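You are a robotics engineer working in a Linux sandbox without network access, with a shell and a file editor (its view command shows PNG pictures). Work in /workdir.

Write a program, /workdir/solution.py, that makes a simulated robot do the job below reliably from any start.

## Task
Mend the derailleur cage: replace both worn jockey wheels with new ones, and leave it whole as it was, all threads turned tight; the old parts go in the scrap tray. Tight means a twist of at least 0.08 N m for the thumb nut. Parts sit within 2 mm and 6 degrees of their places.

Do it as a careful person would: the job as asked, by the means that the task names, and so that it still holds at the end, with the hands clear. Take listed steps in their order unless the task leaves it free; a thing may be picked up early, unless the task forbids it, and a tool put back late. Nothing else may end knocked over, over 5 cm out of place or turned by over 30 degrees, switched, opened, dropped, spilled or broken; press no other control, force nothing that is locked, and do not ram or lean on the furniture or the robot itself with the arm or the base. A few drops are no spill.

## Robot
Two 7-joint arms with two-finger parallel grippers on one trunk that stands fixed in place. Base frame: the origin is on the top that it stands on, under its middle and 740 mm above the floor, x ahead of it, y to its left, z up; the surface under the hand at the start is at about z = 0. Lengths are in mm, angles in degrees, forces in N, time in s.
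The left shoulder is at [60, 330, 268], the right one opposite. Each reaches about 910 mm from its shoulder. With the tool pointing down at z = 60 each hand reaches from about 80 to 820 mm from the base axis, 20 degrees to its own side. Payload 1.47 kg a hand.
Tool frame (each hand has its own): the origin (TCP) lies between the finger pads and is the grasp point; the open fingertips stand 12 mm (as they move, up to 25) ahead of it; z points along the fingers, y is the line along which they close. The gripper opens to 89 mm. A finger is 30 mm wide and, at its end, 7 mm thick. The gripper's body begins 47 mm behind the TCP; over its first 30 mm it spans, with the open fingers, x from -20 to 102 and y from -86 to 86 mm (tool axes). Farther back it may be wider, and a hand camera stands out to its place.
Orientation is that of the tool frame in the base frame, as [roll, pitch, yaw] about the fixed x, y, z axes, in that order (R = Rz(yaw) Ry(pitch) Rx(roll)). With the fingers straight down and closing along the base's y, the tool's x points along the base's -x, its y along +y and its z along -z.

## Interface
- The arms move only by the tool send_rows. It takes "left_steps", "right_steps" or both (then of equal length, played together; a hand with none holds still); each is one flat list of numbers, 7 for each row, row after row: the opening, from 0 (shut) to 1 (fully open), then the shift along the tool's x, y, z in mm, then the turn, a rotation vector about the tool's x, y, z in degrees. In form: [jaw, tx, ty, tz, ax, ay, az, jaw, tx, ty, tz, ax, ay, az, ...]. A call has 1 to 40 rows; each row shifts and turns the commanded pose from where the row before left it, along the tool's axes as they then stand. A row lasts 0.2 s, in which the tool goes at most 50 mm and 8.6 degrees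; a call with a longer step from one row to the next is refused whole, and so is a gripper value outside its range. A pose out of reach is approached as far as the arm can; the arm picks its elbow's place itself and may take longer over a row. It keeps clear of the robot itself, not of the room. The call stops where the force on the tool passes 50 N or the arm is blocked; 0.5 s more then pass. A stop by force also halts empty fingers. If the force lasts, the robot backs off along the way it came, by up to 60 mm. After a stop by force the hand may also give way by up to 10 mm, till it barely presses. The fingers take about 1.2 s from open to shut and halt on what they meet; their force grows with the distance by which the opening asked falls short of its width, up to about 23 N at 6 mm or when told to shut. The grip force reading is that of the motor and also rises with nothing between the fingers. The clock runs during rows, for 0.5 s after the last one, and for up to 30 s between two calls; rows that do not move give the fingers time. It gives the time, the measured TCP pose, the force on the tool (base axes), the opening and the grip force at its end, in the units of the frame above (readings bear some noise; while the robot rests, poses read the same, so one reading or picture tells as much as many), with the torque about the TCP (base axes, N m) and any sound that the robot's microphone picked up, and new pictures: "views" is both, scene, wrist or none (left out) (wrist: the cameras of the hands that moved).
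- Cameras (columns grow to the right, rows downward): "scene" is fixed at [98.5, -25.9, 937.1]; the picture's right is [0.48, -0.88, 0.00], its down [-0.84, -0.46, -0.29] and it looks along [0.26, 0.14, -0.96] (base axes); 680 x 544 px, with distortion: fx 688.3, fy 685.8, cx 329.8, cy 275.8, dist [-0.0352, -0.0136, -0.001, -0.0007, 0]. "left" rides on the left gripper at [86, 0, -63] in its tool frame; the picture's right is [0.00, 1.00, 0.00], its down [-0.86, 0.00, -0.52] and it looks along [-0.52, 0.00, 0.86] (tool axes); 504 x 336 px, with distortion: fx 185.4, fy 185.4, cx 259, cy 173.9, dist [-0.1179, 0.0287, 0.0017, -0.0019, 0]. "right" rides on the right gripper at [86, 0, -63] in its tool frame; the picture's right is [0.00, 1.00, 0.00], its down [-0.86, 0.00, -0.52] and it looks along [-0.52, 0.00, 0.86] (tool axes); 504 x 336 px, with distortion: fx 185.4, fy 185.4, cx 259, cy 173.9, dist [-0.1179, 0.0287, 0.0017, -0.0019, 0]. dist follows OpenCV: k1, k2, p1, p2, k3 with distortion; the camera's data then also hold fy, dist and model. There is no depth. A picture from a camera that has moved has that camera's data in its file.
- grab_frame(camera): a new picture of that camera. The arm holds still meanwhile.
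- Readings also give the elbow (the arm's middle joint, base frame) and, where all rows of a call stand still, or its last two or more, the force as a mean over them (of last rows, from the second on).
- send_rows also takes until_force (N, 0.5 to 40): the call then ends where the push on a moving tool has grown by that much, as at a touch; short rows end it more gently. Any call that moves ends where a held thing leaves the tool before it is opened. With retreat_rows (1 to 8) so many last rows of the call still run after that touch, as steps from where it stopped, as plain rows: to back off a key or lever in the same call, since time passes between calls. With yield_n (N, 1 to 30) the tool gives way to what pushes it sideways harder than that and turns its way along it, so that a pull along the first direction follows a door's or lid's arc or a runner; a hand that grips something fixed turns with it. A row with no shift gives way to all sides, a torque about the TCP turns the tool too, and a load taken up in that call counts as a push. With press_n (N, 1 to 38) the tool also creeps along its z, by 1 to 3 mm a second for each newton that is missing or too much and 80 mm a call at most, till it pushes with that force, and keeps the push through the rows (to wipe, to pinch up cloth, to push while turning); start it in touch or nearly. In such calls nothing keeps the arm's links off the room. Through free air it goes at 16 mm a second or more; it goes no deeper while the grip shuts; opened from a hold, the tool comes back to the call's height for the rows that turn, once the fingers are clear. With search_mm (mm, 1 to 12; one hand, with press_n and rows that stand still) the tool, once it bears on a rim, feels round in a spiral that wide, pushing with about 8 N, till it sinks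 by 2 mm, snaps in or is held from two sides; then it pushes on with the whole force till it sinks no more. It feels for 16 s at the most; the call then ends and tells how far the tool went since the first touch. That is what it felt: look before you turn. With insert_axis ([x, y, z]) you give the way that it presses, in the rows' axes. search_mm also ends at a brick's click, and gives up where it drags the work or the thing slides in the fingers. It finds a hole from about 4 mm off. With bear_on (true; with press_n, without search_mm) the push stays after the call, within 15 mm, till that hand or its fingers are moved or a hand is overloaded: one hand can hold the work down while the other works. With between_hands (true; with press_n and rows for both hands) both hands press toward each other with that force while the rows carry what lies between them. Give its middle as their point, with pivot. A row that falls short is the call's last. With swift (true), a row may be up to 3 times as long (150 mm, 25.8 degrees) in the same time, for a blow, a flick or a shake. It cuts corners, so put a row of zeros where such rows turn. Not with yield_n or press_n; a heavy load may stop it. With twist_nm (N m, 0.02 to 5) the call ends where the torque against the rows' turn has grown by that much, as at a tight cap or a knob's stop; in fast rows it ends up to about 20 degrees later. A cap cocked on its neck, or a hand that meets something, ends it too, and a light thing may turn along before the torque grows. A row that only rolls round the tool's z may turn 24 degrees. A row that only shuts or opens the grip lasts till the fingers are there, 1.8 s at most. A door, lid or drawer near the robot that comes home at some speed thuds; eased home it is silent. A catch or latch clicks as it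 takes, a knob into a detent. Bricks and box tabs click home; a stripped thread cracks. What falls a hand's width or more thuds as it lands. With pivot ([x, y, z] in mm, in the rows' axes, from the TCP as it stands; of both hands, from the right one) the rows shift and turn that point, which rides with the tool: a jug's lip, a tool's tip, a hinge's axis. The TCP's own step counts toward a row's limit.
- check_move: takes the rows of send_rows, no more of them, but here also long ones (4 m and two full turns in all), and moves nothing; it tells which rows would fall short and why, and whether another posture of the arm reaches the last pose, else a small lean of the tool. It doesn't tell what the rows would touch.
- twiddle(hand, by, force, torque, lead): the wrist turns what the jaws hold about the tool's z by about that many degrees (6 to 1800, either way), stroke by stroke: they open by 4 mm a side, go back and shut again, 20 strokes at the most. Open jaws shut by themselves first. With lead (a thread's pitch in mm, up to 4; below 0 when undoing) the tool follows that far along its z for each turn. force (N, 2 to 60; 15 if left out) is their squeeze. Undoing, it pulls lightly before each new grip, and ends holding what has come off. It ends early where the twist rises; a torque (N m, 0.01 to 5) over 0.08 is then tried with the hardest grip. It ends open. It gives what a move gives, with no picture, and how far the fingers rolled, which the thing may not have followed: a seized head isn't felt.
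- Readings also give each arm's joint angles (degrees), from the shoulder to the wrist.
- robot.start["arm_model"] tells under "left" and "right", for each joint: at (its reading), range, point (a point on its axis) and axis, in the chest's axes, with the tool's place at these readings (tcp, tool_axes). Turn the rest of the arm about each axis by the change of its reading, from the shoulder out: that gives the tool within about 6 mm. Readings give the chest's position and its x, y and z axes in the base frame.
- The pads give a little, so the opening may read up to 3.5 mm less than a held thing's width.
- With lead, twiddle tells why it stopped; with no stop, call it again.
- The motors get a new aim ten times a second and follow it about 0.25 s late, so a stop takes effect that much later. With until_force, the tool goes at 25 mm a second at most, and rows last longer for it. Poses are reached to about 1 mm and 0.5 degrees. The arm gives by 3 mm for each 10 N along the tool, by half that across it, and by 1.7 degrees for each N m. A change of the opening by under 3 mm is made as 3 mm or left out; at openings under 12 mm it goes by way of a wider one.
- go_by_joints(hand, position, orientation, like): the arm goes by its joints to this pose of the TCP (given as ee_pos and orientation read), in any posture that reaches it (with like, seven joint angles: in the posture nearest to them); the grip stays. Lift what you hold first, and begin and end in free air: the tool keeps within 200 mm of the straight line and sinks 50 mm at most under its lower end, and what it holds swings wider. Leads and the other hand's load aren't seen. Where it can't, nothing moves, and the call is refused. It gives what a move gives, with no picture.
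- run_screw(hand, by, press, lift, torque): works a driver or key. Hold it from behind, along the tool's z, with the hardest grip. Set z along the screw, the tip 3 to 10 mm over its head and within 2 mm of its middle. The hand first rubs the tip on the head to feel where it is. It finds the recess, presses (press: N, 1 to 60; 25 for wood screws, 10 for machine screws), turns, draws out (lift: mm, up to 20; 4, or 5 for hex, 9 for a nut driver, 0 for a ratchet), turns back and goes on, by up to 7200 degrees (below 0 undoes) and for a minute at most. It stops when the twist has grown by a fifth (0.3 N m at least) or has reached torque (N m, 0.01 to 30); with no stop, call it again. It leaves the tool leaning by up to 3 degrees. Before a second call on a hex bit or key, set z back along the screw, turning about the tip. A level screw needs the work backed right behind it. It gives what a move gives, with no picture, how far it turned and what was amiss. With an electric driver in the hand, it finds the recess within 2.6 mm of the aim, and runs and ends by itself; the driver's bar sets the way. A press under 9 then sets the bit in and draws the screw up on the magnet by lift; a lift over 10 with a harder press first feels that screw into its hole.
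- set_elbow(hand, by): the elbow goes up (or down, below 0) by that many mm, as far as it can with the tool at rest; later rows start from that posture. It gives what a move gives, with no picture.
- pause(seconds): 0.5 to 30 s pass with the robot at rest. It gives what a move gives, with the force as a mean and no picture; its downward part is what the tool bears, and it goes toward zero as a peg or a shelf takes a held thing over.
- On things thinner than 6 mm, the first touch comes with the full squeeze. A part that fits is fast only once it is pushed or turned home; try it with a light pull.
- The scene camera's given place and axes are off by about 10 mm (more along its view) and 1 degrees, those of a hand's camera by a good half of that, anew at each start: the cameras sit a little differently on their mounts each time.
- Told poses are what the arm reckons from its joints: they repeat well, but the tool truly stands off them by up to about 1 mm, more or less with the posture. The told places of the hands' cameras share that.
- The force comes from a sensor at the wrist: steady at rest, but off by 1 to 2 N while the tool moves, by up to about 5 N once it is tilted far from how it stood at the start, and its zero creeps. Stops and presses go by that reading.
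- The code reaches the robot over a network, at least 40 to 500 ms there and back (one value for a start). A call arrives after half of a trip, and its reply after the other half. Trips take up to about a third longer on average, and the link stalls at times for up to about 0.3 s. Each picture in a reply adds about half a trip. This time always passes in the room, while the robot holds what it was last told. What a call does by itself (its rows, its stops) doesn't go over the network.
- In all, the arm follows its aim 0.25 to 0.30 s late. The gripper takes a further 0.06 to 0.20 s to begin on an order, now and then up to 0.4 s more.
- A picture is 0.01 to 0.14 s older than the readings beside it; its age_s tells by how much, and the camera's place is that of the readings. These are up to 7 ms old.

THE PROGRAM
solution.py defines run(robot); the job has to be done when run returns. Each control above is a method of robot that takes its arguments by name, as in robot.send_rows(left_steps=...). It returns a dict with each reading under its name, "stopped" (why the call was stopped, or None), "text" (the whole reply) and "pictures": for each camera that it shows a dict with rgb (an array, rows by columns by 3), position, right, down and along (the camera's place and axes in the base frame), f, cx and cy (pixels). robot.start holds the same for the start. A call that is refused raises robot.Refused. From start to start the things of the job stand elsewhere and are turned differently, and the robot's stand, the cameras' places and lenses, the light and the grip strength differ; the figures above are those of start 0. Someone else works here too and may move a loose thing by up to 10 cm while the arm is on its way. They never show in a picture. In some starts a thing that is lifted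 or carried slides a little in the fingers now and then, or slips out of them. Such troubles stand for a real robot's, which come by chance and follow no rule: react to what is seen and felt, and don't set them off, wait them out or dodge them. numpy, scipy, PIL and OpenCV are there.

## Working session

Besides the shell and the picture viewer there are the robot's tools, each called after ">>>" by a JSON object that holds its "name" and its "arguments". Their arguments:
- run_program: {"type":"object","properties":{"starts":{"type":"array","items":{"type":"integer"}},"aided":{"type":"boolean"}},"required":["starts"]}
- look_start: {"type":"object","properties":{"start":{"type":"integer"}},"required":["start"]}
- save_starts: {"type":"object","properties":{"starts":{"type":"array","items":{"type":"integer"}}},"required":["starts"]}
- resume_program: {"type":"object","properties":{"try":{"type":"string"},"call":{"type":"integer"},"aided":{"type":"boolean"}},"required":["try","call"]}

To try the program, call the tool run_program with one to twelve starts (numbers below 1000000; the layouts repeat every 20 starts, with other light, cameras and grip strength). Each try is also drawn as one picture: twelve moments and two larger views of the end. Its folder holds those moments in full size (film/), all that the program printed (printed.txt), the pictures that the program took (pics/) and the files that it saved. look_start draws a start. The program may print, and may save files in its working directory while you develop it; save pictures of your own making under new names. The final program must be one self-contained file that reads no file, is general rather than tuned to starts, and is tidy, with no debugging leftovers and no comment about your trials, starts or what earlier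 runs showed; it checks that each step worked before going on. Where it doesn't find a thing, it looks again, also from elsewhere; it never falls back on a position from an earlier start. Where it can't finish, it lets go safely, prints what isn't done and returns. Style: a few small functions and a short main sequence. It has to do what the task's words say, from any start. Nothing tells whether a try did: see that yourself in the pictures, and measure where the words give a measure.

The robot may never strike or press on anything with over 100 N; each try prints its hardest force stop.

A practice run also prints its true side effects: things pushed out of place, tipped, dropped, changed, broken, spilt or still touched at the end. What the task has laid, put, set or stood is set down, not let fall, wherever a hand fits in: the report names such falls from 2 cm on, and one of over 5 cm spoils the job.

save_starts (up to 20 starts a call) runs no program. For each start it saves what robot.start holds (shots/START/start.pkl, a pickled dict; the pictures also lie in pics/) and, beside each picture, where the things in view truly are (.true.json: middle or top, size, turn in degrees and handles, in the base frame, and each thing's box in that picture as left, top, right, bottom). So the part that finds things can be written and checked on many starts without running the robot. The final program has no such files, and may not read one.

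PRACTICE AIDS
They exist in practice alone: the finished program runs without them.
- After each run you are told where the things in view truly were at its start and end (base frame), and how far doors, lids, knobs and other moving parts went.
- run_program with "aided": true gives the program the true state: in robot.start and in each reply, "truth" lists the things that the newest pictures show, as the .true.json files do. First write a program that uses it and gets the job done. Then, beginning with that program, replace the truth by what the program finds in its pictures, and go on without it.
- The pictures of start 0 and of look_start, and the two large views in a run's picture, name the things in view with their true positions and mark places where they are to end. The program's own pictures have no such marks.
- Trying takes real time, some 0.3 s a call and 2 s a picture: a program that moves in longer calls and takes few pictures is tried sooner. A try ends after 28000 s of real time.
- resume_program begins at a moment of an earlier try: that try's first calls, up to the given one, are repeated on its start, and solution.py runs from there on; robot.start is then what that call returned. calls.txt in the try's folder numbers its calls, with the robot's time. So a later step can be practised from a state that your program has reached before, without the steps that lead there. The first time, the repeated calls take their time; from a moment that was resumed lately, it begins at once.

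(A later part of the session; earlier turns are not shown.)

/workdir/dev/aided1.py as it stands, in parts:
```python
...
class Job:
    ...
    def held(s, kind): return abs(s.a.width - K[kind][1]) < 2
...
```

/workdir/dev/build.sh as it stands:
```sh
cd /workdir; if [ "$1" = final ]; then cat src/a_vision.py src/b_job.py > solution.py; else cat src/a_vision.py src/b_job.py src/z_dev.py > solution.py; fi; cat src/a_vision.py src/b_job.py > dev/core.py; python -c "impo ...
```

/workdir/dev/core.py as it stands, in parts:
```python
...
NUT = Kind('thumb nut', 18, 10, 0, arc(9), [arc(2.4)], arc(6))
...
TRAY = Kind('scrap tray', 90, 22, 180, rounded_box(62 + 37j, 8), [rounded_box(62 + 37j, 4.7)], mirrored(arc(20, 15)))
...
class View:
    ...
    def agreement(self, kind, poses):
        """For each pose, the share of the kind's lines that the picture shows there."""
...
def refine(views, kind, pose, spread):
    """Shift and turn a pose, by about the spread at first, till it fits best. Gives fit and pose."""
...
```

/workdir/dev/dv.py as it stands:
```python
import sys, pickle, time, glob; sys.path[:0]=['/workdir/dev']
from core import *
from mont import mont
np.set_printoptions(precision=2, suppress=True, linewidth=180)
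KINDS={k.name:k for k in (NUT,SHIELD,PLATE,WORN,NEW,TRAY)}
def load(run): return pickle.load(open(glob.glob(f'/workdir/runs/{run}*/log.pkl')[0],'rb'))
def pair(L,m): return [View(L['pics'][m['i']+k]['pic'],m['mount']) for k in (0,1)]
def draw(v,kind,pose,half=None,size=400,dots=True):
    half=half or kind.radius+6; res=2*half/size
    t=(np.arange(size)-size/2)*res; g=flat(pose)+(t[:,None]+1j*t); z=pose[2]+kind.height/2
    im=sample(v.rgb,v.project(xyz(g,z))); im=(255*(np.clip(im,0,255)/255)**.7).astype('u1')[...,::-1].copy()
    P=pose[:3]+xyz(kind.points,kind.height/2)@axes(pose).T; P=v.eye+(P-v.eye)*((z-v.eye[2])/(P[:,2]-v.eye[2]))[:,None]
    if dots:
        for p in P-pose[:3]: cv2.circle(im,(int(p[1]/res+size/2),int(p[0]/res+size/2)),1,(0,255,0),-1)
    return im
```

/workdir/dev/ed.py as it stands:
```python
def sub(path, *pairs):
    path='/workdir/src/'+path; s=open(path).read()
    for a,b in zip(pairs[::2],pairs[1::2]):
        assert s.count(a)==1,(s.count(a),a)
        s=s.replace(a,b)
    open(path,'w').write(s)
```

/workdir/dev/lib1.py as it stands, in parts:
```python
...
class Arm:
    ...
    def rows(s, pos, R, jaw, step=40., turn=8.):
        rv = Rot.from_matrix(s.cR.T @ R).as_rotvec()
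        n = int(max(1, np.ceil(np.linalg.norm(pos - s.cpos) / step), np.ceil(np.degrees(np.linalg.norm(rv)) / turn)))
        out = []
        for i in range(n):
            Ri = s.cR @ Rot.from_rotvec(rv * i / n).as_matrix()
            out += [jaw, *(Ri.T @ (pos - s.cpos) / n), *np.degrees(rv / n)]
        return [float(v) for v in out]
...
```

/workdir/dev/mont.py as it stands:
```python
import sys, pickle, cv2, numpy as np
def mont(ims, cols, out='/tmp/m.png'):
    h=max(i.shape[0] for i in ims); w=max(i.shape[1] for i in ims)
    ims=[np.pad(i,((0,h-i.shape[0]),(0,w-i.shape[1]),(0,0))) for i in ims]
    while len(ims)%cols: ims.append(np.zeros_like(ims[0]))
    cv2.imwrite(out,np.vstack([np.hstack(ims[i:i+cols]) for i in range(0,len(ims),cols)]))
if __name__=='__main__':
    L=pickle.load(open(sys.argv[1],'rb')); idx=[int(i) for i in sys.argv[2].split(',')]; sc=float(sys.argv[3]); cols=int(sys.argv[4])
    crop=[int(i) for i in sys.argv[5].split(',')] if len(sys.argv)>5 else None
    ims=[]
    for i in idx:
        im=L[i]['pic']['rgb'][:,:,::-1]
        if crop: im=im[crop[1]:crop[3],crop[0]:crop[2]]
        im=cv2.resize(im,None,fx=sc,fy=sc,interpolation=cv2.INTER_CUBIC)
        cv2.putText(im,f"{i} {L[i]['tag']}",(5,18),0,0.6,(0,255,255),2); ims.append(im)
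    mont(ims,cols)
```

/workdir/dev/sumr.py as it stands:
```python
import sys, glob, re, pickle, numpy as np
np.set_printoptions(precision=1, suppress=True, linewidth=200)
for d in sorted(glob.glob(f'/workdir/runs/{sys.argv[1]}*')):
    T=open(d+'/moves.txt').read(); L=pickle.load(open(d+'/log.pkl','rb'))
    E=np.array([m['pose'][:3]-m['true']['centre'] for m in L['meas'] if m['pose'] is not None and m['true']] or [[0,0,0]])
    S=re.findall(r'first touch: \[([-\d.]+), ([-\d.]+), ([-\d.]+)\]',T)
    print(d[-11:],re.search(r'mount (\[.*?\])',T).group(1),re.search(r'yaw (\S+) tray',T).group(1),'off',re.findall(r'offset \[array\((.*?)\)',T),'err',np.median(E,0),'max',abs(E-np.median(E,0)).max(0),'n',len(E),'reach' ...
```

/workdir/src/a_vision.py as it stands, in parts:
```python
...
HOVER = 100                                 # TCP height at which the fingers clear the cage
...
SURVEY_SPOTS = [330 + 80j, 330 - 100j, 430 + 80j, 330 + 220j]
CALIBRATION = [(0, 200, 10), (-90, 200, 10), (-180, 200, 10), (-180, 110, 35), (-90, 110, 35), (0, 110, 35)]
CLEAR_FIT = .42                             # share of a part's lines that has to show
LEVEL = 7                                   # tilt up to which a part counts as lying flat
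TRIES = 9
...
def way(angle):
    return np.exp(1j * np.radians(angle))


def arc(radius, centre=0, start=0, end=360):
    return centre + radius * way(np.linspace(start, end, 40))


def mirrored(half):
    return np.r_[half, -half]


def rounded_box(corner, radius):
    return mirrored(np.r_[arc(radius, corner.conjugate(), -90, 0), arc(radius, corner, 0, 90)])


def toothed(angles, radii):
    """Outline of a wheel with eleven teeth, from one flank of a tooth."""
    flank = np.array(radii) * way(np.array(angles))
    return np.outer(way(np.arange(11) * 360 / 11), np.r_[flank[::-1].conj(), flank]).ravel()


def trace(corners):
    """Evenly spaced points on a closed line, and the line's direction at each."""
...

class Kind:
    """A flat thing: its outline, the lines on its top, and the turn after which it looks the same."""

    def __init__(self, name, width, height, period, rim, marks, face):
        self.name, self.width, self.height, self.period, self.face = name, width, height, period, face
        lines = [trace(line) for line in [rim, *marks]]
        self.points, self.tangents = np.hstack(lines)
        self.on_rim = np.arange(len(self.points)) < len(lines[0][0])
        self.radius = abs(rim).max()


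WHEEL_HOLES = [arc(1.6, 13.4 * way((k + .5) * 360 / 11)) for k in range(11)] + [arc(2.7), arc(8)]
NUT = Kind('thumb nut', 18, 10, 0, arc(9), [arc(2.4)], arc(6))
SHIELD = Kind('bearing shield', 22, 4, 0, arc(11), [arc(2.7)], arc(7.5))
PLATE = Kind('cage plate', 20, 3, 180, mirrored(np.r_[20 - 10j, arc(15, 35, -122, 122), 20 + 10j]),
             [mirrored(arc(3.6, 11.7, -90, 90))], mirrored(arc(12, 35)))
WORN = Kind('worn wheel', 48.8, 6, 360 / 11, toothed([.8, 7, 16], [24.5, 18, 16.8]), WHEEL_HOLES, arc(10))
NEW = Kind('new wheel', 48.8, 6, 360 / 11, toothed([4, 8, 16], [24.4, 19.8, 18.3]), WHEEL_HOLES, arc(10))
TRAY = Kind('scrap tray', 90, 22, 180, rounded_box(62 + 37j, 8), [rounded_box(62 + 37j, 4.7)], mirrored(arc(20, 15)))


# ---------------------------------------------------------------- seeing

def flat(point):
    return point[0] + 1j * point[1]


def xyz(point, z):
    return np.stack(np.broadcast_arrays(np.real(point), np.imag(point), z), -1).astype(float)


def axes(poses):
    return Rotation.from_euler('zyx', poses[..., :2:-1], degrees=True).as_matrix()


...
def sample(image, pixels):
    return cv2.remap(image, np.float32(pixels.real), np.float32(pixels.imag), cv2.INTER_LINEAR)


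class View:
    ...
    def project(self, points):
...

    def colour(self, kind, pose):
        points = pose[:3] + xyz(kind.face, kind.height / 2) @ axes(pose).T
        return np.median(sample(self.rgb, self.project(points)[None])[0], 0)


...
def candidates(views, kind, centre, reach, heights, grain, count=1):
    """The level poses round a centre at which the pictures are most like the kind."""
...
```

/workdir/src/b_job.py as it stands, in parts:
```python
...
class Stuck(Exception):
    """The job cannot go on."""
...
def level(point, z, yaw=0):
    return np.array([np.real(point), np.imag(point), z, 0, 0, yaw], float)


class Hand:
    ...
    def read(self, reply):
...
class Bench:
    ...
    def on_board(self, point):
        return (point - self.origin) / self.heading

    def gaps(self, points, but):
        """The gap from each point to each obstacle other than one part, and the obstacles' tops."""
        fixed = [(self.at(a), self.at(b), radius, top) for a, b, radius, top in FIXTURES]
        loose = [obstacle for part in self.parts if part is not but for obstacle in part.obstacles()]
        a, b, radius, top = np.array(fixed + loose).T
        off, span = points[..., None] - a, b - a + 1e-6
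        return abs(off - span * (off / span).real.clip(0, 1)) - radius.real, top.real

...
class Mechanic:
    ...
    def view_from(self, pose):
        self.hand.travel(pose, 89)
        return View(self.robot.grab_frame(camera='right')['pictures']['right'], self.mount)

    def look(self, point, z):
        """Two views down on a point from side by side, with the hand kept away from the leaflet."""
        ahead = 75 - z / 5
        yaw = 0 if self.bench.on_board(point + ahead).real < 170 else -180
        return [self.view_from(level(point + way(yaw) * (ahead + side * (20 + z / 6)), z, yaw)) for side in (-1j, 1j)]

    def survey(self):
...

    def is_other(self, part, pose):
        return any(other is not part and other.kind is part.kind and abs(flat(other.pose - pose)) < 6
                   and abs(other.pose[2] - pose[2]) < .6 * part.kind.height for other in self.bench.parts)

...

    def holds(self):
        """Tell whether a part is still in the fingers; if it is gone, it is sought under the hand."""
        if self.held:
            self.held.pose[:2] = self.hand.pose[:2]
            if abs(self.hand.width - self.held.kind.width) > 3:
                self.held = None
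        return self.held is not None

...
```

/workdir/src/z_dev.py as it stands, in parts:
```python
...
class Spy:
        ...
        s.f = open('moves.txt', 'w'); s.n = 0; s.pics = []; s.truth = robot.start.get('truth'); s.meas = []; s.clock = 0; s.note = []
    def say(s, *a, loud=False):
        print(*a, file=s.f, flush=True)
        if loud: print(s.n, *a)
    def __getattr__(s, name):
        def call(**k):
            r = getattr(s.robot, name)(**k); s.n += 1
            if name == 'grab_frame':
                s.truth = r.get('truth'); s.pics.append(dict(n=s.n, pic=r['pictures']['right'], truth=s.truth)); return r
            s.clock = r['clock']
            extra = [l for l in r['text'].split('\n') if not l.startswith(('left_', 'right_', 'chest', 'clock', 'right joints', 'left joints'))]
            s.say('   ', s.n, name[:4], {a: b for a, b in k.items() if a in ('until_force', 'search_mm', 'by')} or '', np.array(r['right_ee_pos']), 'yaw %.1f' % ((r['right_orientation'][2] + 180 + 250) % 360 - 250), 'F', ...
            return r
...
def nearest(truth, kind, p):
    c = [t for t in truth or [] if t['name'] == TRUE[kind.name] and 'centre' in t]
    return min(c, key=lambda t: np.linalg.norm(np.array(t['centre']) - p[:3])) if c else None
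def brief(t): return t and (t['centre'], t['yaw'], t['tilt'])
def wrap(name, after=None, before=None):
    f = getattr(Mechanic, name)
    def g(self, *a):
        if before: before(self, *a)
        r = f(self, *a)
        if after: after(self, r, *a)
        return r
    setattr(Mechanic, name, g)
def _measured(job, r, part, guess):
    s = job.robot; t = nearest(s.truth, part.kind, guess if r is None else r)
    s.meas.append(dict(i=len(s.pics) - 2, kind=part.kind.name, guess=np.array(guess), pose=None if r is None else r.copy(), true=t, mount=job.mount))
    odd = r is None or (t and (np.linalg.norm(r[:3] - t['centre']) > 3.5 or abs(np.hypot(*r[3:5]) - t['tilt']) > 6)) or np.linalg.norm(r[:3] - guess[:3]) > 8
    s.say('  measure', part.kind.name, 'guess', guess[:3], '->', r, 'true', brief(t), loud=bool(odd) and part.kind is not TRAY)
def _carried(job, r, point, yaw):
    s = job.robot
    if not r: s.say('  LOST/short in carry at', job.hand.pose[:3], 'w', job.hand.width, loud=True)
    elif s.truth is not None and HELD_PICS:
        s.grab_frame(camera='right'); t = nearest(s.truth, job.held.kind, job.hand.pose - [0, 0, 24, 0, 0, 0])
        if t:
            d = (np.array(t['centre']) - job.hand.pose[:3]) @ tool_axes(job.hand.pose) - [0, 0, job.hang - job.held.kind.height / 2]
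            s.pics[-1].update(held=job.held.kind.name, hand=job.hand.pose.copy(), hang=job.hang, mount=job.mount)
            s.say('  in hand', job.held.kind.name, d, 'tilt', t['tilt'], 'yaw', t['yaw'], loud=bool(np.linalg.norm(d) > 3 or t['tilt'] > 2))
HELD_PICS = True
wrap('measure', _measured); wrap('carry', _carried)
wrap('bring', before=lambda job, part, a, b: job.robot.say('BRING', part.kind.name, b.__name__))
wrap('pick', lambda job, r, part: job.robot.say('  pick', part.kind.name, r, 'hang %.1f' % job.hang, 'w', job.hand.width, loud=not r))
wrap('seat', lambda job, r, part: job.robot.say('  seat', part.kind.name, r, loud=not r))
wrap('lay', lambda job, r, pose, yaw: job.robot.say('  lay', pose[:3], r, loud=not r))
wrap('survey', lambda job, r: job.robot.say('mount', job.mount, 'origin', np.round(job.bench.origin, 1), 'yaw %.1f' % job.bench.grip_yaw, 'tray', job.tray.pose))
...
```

```bash
cd /workdir/dev; python sumr.py 014 | sed 's/  */ /g' | cut -c1-200; cat > t5.py <<'EOF'
from dv import *
ims=[]
for run,sel in (('014_start15',lambda m:m['pose'] is None and m['guess'][2]>40),('014_start9',lambda m:m['pose'] is not None and np.hypot(*m['pose'][3:5])>5)):
  L=load(run)
  for m in L['meas']:
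    if not sel(m): continue
    V=pair(L,m); k=KINDS[m['kind']]
    f,p=refine(V,k,m['guess']*[1,1,1,0,0,0],[1,1,1,0,0,2]); print(f,p,[v.agreement(k,p[None]) for v in V])
    ims+=[draw(v,k,p,half=20,size=330) for v in V]
mont(ims,4)
EOF
python t5.py
```

```text
014_start10 [-3.4 -0.4 -1.2 -0.5 -0.2 -0.3] -89.4 off ['[ 0.1, -1. , 0. ]'] err [-0.5 -1.2 0.3] max [0.7 0.6 0.7] n 34 reach 0 search [0.8, 1.2, 0.5, 0.5]
014_start11 [-7.2 -4.5 7.5 0. 0.3 -0.1] -89.9 off ['[-1.3, -0.3, 0. ]'] err [-1.2 -0. -0.1] max [0.6 0.4 0.8] n 34 reach 0 search [0.5]
014_start12 [ 4.7 -2.2 -16.9 0.4 0.3 0.3] -89.2 off ['[0.5, 0.6, 0. ]'] err [0.9 0.6 0. ] max [3.8 0.5 7.4] n 34 reach 0 search [1.6, 0.9, 1.3, 1.2, 1.2]
014_start13 [-1.5 1.5 1.2 -0.8 0.9 -0.4] -89.2 off ['[0.9, 0.7, 0. ]'] err [ 1. -0.3 -0.6] max [0.6 0.8 1.3] n 34 reach 0 search [0.7, 1.1, 1.0, 0.6, 1.4]
014_start14 [-3.4 -0.9 -0.7 -0.1 1.2 -0.5] -89.5 off ['[-0.4, -0.2, 0. ]'] err [ 0.2 -1.3 -0.5] max [0.6 0.8 0.9] n 35 reach 0 search [0.8, 0.7, 0.8, 0.5]
014_start15 [ 1.3 0.1 2.9 0. 0.3 -0.6] -88.9 off ['[-0.8, 1.2, 0. ]'] err [-0.7 -0.1 0.1] max [1.2 0.8 1.7] n 35 reach 0 search [0.6, 1.3, 1.2]
014_start16 [ 5. -4.4 2.7 0.4 0.1 0.1] -89.6 off ['[-1.5, 0.6, 0. ]'] err [-1.4 0.8 0.3] max [0.8 0.7 0.6] n 34 reach 0 search [0.5, 0.5, 0.8, 1.1]
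/014_start9 [ -3. -3.1 -10. -0.3 -0.3 0.3] -89.5 off ['[ 0. , -0.2, 0. ]'] err [-1.3 -0.3 -0.2] max [4.4 0.7 6.6] n 34 reach 0 search [0.5, 0.6]
0.4158660452901185 [327.45 144.71  59.9    0.    -0.    -2.91] [array([0.57]), array([0.26])]
0.3784783334929383 [329.44 144.9   49.1    0.     0.    -0.18] [array([0.22]), array([0.53])]
0.41898616110843434 [329.31 144.71  63.11   0.    -0.     1.51] [array([0.33]), array([0.5])]
0.5330452352646284 [328.08 145.13  49.55   0.     0.     1.71] [array([0.54]), array([0.52])]
```

View /tmp/m.png

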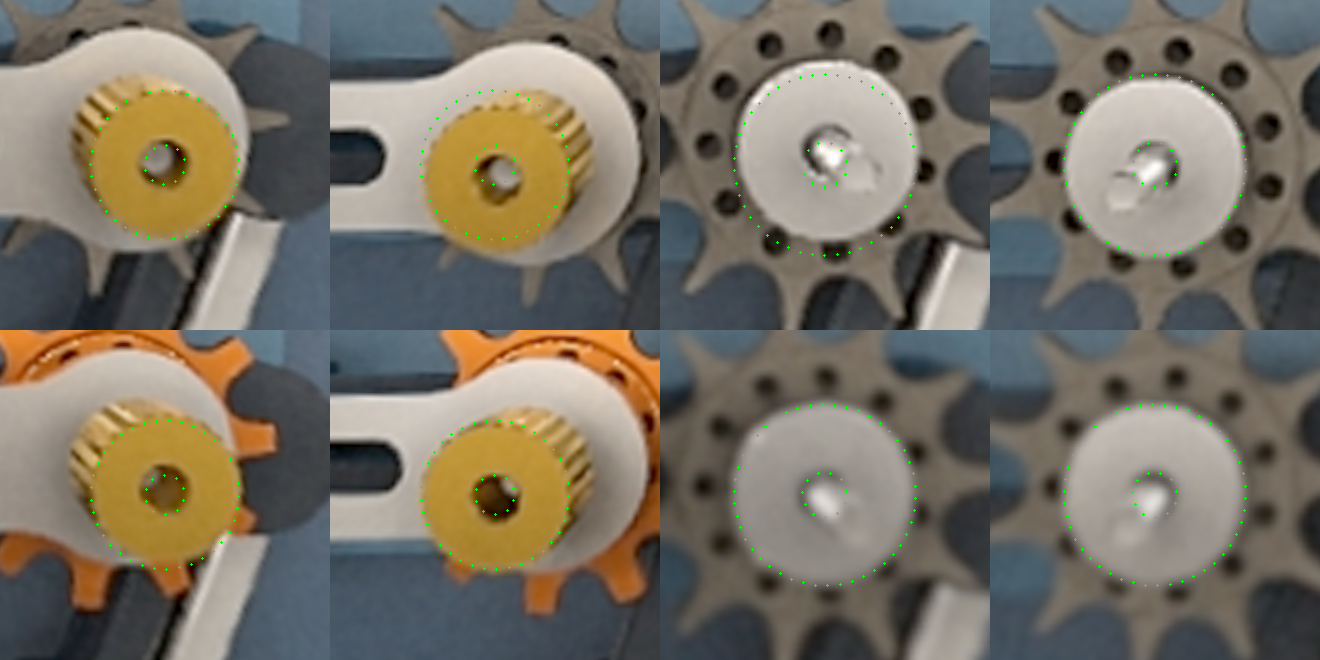

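```bash
cd /workdir/dev; cat > t7.py <<'EOF'
from dv import *
import re
for d in sorted(glob.glob(f'/workdir/runs/{sys.argv[1]}*')):
    L=load(d[14:]); D=[]
    for m in L['meas']:
        k=KINDS[m['kind']]
        if m['pose'] is None or k is TRAY or k is NUT and m['pose'][2]>30: continue
        V=pair(L,m); p=m['pose']*[1,1,1,0,0,1]
        a,b=[refine([v],k,p,[.8,.8,0,0,0,1])[1] for v in V]; D.append(b[0]-a[0])
    print(d[14:],re.search(r'yaw (\S+) tray',open(d+'/moves.txt').read()).group(1),'split mean %.2f sd %.2f max %.2f'%(np.mean(D),np.std(D),abs(np.array(D)).max()))
EOF
python t7.py 014
```

```text
014_start10 -89.4 split mean 0.54 sd 0.18 max 0.88
014_start11 -89.9 split mean 0.10 sd 0.22 max 0.85
014_start12 -89.2 split mean 0.79 sd 0.21 max 1.20
014_start13 -89.2 split mean 0.73 sd 0.27 max 1.34
014_start14 -89.5 split mean 0.64 sd 0.19 max 1.18
014_start15 -88.9 split mean 1.07 sd 0.44 max 2.21
014_start16 -89.6 split mean 0.27 sd 0.20 max 0.58
014_start9 -89.5 split mean 0.22 sd 0.27 max 0.62
```

```bash
cd /workdir/dev; python - <<'EOF'
from ed import sub
s=open('/workdir/src/a_vision.py').read()
a=s.index('class Kind:'); b=s.index('# ---------------------------------------------------------------- seeing')
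s=s[:a]+'''class Kind:
    """A flat thing: the width at which it is gripped, its height, the turn after which it looks the same,
    its outline, the lines on its top, and a ring of its face with the least and most of its colour."""

    def __init__(self, name, width, height, period, rim, marks, face, tint):
        self.name, self.width, self.height, self.period = name, width, height, period
        self.radius, self.face, self.tint = abs(rim).max(), face, tint
        lines = [trace(line) for line in [rim, *marks]]
        self.points, self.tangents = np.hstack(lines)
        self.on_rim = np.arange(len(self.points)) < len(lines[0][0])


# Colours are given as red, green over red, and blue over red.
BRASS, STEEL = [(70, .58, 0), (300, .9, .42)], [(80, .82, .7), (300, 1.12, 1.15)]
GRIME, ORANGE = [(35, .72, .55), (170, 1.05, .97)], [(80, .3, 0), (300, .7, .4)]
RED = [(50, .1, .1), (300, .68, .62)]
WHEEL_MARKS = [arc(1.6, 13.4 * way((k + .5) * 360 / 11)) for k in range(11)] + [arc(2.7), arc(8)]
NUT = Kind('thumb nut', 18, 10, 0, arc(9), [arc(2.4)], arc(6), BRASS)
SHIELD = Kind('bearing shield', 22, 4, 0, arc(11), [arc(2.7)], arc(9), STEEL)
PLATE = Kind('cage plate', 20, 3, 180, mirrored(np.r_[20 - 10j, arc(15, 35, -122, 122), 20 + 10j]),
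             [mirrored(arc(3.6, 11.7, -90, 90))], mirrored(arc(9, 22)), STEEL)
WORN = Kind('worn wheel', 48.8, 6, 360 / 11, toothed([.8, 7, 16], [24.5, 18, 16.8]), WHEEL_MARKS, arc(10), GRIME)
NEW = Kind('new wheel', 48.8, 6, 360 / 11, toothed([4, 8, 16], [24.4, 19.8, 18.3]), WHEEL_MARKS, arc(10), ORANGE)
TRAY = Kind('scrap tray', 90, 22, 180, rounded_box(62 + 37j, 8), [rounded_box(62 + 37j, 4.7)],
            rounded_box(57 + 32j, 5), RED)


'''+s[b:]
open('/workdir/src/a_vision.py','w').write(s)
sub('a_vision.py','''    def colour(self, kind, pose):
        points = pose[:3] + xyz(kind.face, kind.height / 2) @ axes(pose).T
        return np.median(sample(self.rgb, self.project(points)[None])[0], 0)
''','''    def shows_colour(self, kind, pose):
        points = pose[:3] + xyz(kind.face, kind.height / 2) @ axes(pose).T
        red, green, blue = sample(self.rgb, self.project(points)[None])[0].clip(1).T
        tint = np.c_[red, green / red, blue / red]
        return ((tint > kind.tint[0]) & (tint < kind.tint[1])).all(1).mean() > .5
''','''CALIBRATION = [(0, 200, 10), (-90, 200, 10), (-180, 200, 10), (-180, 110, 35), (-90, 110, 35), (0, 110, 35)]''',
'''CALIBRATION = [                             # yaw, height and shift of the hand
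    (0, 200, 10 - 80j), (0, 200, 10 + 80j), (-90, 200, 10), (-180, 200, 10),
    (-180, 110, 35), (-90, 110, 35), (0, 110, 35 + 50j), (0, 110, 35 - 50j)]''')
EOF
bash build.sh; cat > t8.py <<'EOF'
from dv import *
from multiprocessing import Pool
TRUE = {'thumb nut': 'thumb nut', 'bearing shield': 'bearing shield', 'cage plate': 'cage plate', 'worn wheel': 'worn jockey wheel', 'new wheel': 'new jockey wheel', 'scrap tray': 'scrap tray'}
def job(d):
    L=load(d[14:]); rng=np.random.default_rng(1); out=[]
    c=np.array([t['centre'] for t in L['pics'][0]['truth'] if t['name']=='cage plate'][0])*[1,1,0]
    for m in L['meas'][::2]:
        V=pair(L,m); T=L['pics'][m['i']]['truth']+L['pics'][m['i']+1]['truth']
        k=KINDS[m['kind']]
        if m['pose'] is not None: out.append(('true',k.name,np.mean([v.agreement(k,m['pose'][None]) for v in V]),sum(v.shows_colour(k,m['pose']) for v in V),None))
        for k in (NUT,SHIELD,[WORN,NEW][rng.integers(2)]):
            true=np.array([t['centre'] for t in T if t['name']==TRUE[k.name]]+[[0,0,0]])
            for r in candidates(V,k,flat(m['guess']),45,np.arange(6,68,6),.7,3):
                if np.linalg.norm(true-r[:3],axis=1).min()<7: continue
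                f,p=refine(V,k,r,[1,1,2,0,0,2])
                if np.linalg.norm(true-p[:3],axis=1).min()<5: continue
                out.append(('false',k.name,f,sum(v.shows_colour(k,p) for v in V),((p[:3]-c).round(),m['kind'],d[-7:])))
    return out
with Pool(2) as P: R=sum(P.map(job,sorted(glob.glob('/workdir/runs/014*'))[::2]+sorted(glob.glob('/workdir/runs/013*'))[::3]),[])
for k in KINDS:
    t=[r for r in R if r[:2]==('true',k)]; f=sorted([r for r in R if r[:2]==('false',k)],key=lambda r:-r[2])
    print(k,'true min %.2f'%min(r[2] for r in t),'colour',np.bincount([r[3] for r in t]),'false',len(f),[round(float(r[2]),2) for r in f[:3]])
    for r in [r for r in f if r[3]][:7]: print('     %.2f'%r[2],*r[3:])
EOF
time python t8.py
```

```text
thumb nut true min -0.05 colour [ 6  0 24] false 275 [0.59, 0.58, 0.58]
     0.42 1 (array([  -6., -231.,    1.]), 'worn wheel', 'start14')
     0.42 2 (array([ -66., -231.,    0.]), 'worn wheel', 'start14')
     0.41 1 (array([ -67., -227.,    2.]), 'worn wheel', 'start16')
     0.40 1 (array([ -63., -228.,    0.]), 'worn wheel', 'start12')
     0.40 2 (array([ -65., -229.,    4.]), 'worn wheel', 'start10')
     0.39 2 (array([  -5., -230.,    2.]), 'worn wheel', '_start5')
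     0.38 2 (array([  -5., -227.,    1.]), 'worn wheel', 'start16')
bearing shield true min -0.08 colour [ 7  0 19] false 280 [0.53, 0.53, 0.52]
     0.33 1 (array([  9., -22.,  30.]), 'thumb nut', 'start10')
     0.32 1 (array([ 79., -88.,  61.]), 'bearing shield', 'start10')
     0.31 1 (array([ 86., -99.,  59.]), 'bearing shield', 'start14')
     0.30 1 (array([  79., -115.,   60.]), 'bearing shield', 'start14')
     0.29 1 (array([104., -54.,  54.]), 'cage plate', '_start5')
     0.29 1 (array([ 103., -121.,   54.]), 'cage plate', 'start12')
     0.29 1 (array([100., -79.,  60.]), 'cage plate', 'start10')
cage plate true min 0.00 colour [3 0 9] false 0 []
worn wheel true min 0.00 colour [ 4  0 20] false 139 [0.6, 0.6, 0.59]
     0.19 1 (array([  1., -35.,  44.]), 'thumb nut', '_start0')
     0.16 2 (array([  1., -36.,  45.]), 'cage plate', '_start0')
     0.15 1 (array([ 0., 35., 47.]), 'cage plate', '_start0')
     0.13 1 (array([ -0., -34.,  62.]), 'thumb nut', 'start12')
     0.11 1 (array([   1., -112.,   14.]), 'bearing shield', 'start10')
     0.10 2 (array([  5., -44.,  41.]), 'cage plate', '_start0')
     0.10 2 (array([  4., -26.,  25.]), 'worn wheel', 'start16')
new wheel true min -0.00 colour [4 0 8] false 136 [0.53, 0.53, 0.53]
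     0.10 2 (array([ -70., -209.,    8.]), 'worn wheel', 'start14')
     0.10 2 (array([ -57., -210.,    7.]), 'worn wheel', 'start14')
     0.10 2 (array([ -79., -213.,    8.]), 'worn wheel', '_start0')
     0.09 2 (array([ -78., -210.,    8.]), 'worn wheel', 'start12')
     0.09 2 (array([ -88., -220.,    8.]), 'worn wheel', 'start16')
     0.09 2 (array([ -56., -208.,    8.]), 'worn wheel', 'start10')
     0.09 2 (array([ -55., -210.,    7.]), 'worn wheel', '_start0')Traceback (most recent call last):
  File "/workdir/dev/t8.py", line 22, in <module>
    print(k,'true min %.2f'%min(r[2] for r in t),'colour',np.bincount([r[3] for r in t]),'false',len(f),[round(float(r[2]),2) for r in f[:3]])
                            ~~~^^^^^^^^^^^^^^^^^
ValueError: min() iterable argument is empty

real	1m14.368s
user	2m25.092s
sys	0m0.814s
```

```bash
cd /workdir/dev; cat > t5.py <<'EOF'
from dv import *
C={'hub':[],'nut':[]}
for d in sorted(glob.glob('/workdir/runs/014*')):
    L=load(d[14:])
    for m in L['meas']:
        if m['pose'] is None or m['kind'] not in ('worn wheel','thumb nut'): continue
        k=KINDS[m['kind']]
        for v in pair(L,m):
            C['hub' if k is WORN else 'nut'].append(np.median(sample(v.rgb,v.project(m['pose'][:3]+xyz(arc(6),k.height/2))[None])[0],0))
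for n,c in C.items():
    c=np.array(c); q=lambda a:np.percentile(a,[0,5,50,95,100]); print(n,q(c[:,0]),q(c[:,1]/c[:,0]),q(c[:,2]/c[:,0]))
EOF
python t5.py
```

```text
hub [54.27 60.52 76.2  89.73 95.71] [0.61 0.62 0.65 0.67 0.67] [0.32 0.33 0.36 0.39 0.39]
nut [116.95 127.16 156.49 177.78 186.55] [0.66 0.67 0.7  0.71 0.72] [0.14 0.15 0.17 0.18 0.19]
```

```bash
cd /workdir/dev; python - <<'EOF'
from ed import sub
sub('a_vision.py','(300, .9, .42)','(300, .9, .29)',
'''CLEAR_FIT = .42                             # share of a part's lines that has to show
''','''CLEAR_FIT = .4                              # share of a part's lines that has to show
COLOUR_FIT = .26                            # what its colour counts on top of that
''')
s=open('/workdir/src/b_job.py').read()
a=s.index('    def is_other(self'); b=s.index('    def holds(self')
s=s[:a]+'''    def detect(self, part, views, point, reach, heights, grain):
        """What looks like a part round a point and is no other known thing, as scores and poses, the best first."""
        kind, found = part.kind, []
        heights = [kind.height / 2] if kind is TRAY else heights
        for rough in candidates(views, kind, point, reach, heights, max(grain, kind.radius / 70), 2 + reach // 12):
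            for tilt in (0, 12):
                fit, pose = refine(views, kind, rough, [1, 1, 2, tilt, tilt, 2])
                fit += COLOUR_FIT * any(view.shows_colour(kind, pose) for view in views) - .012 * tilt
                if not self.bench.is_taken(pose, part):
                    found.append((fit, pose))
        return sorted(found, key=lambda item: -item[0])

    def guesses(self, part):
        """Where a part may be: where it was last, then whatever looks like it from higher up and round about."""
        tried = [part.pose]
        yield part.pose
        for offset in (0, -130j, 130j, -110, 70):
            point = flat(part.pose) + self.bench.heading * offset
            views = self.look(point, 190 + part.kind.radius, self.bench.look_yaws(point)[0])
            for fit, pose in self.detect(part, views, point, 120, np.arange(5, 68, 5), .9)[:4]:
                if fit > .5 and all(np.linalg.norm(pose[:3] - other[:3]) > 8 for other in tried):
                    tried.append(pose)
                    yield pose

    def locate(self, part):
        """Look closely at a part, wherever it has got to, and note its pose."""
        for guess in self.guesses(part):
            for yaw in self.bench.look_yaws(flat(guess)):
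                views = self.look(flat(guess), max(HOVER, 2 * part.kind.radius), yaw)
                found = self.detect(part, views, flat(guess), 15, guess[2] + np.arange(-9, 10, 3), .5)
                if found and found[0][0] > CLEAR_FIT + COLOUR_FIT:
                    part.pose = found[0][1]
                    return
        raise Stuck(f'a {part.kind.name} was not found')

'''+s[b:]
open('/workdir/src/b_job.py','w').write(s)
sub('b_job.py','''    def look(self, point, z):
        """Two views down on a point from side by side, with the hand kept away from the leaflet."""
        ahead = 75 - z / 5
        yaw = 0 if self.bench.on_board(point + ahead).real < 170 else -180
        return [self.view_from(level(point + way(yaw) * (ahead + side * (20 + z / 6)), z, yaw)) for side in (-1j, 1j)]
''','''    def look(self, point, z, yaw):
        """Two views down on a point from side by side."""
        shifts = 75 - z / 5 + np.array([-1j, 1j]) * (20 + z / 6)
        return [self.view_from(level(point + way(yaw) * shift, z, yaw)) for shift in shifts]
''','''    def gaps(self, points, but):''','''    def look_yaws(self, point):
        """The hand's yaws for looking at a point that keep it off the leaflet."""
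        return [yaw for yaw in (0, -180) if self.on_board(point + 55 * way(yaw)).real < 175] or [-180]

    def is_taken(self, pose, part):
        return any(abs(flat(other.pose - pose)) < 6
                   and abs(other.pose[2] - pose[2]) < .3 * (part.kind.height + other.kind.height)
                   for other in self.parts if other is not part and TRAY not in (other.kind, part.kind))

    def gaps(self, points, but):''')
s=open('/workdir/src/z_dev.py').read()
a=s.index('def _measured'); b=s.index('def _carried')
s=s[:a]+'''def _detected(job, found, part, views, point, reach, heights, grain):
    s = job.robot; r = found[0][1].copy() if found and found[0][0] > CLEAR_FIT + COLOUR_FIT else None
    guess = level(point, np.median(heights)); t = nearest(s.truth, part.kind, guess if r is None else r)
    s.meas.append(dict(i=len(s.pics) - 2, kind=part.kind.name, guess=guess, pose=r, true=t, mount=job.mount, reach=reach, fit=found[0][0] if found else 0))
    odd = r is not None and t and (np.linalg.norm(r[:3] - t['centre']) > 4 or abs(np.hypot(*r[3:5]) - t['tilt']) > 8)
    s.say('  measure' if reach < 20 else '  WIDE', part.kind.name, 'guess', guess[:3], '->', '%.2f' % found[0][0] if found else '', found[0][1] if found else None, 'true', brief(t), loud=bool(odd) and reach < 20)
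'''+s[b:]
s=s.replace("wrap('measure', _measured); wrap('carry', _carried)","""wrap('detect', _detected); wrap('carry', _carried, before=lambda job, *a: job.robot.arm(job))""")
s=s.replace("""            r = getattr(s.robot, name)(**k); s.n += 1
""","""            if name == 'send_rows' and s.drop_in is not None and 'right_steps' in k:
                s.drop_in -= 1
                if s.drop_in < 0:
                    s.drop_in = None; rows = np.reshape(k['right_steps'], (-1, 7)); cut = s.rng.integers(len(rows)); rows[cut:, 0] = s.drop_w / 89
                    s.robot.send_rows(right_steps=rows[:cut + 3].ravel().tolist()); r = s.robot.send_rows(right_steps=[0.] * 21); s.n += 2
                    r['stopped'] = 'injected'; s.pending = True; return r
            r = getattr(s.robot, name)(**k); s.n += 1
""").replace("""    def say(s,""","""        s.drop_in = None; s.pending = False; s.rng = np.random.default_rng(zlib.crc32(robot.start['pictures']['scene']['rgb'].tobytes()))
    def arm(s, job):
        if s.rng.random() < INJECT * (job.held.kind.name in INJECT_KINDS): s.drop_in = int(s.rng.random() < .85); s.drop_w = job.held.kind.width + 10
    def say(s,""").replace("""    if not r: s.say('  LOST/short in carry at', job.hand.pose[:3], 'w', job.hand.width, loud=True)
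""","""    if not r:
        s.say('  LOST', 'injected' if s.pending else 'REAL', 'at', (job.hand.pose[:3] - xyz(job.bench.origin, 0)).round(), 'w', job.hand.width, loud=not s.pending); s.pending = False
""").replace("HELD_PICS = True","HELD_PICS = False; INJECT = .35; INJECT_KINDS = list(TRUE)").replace("'  seat', part.kind.name, r, loud=not r","'  seat', part.kind.name, r").replace("pose[:3], r, loud=not r","pose[:3], r")
open('/workdir/src/z_dev.py','w').write(s)
EOF
bash build.sh
```

```text
(no output)
```

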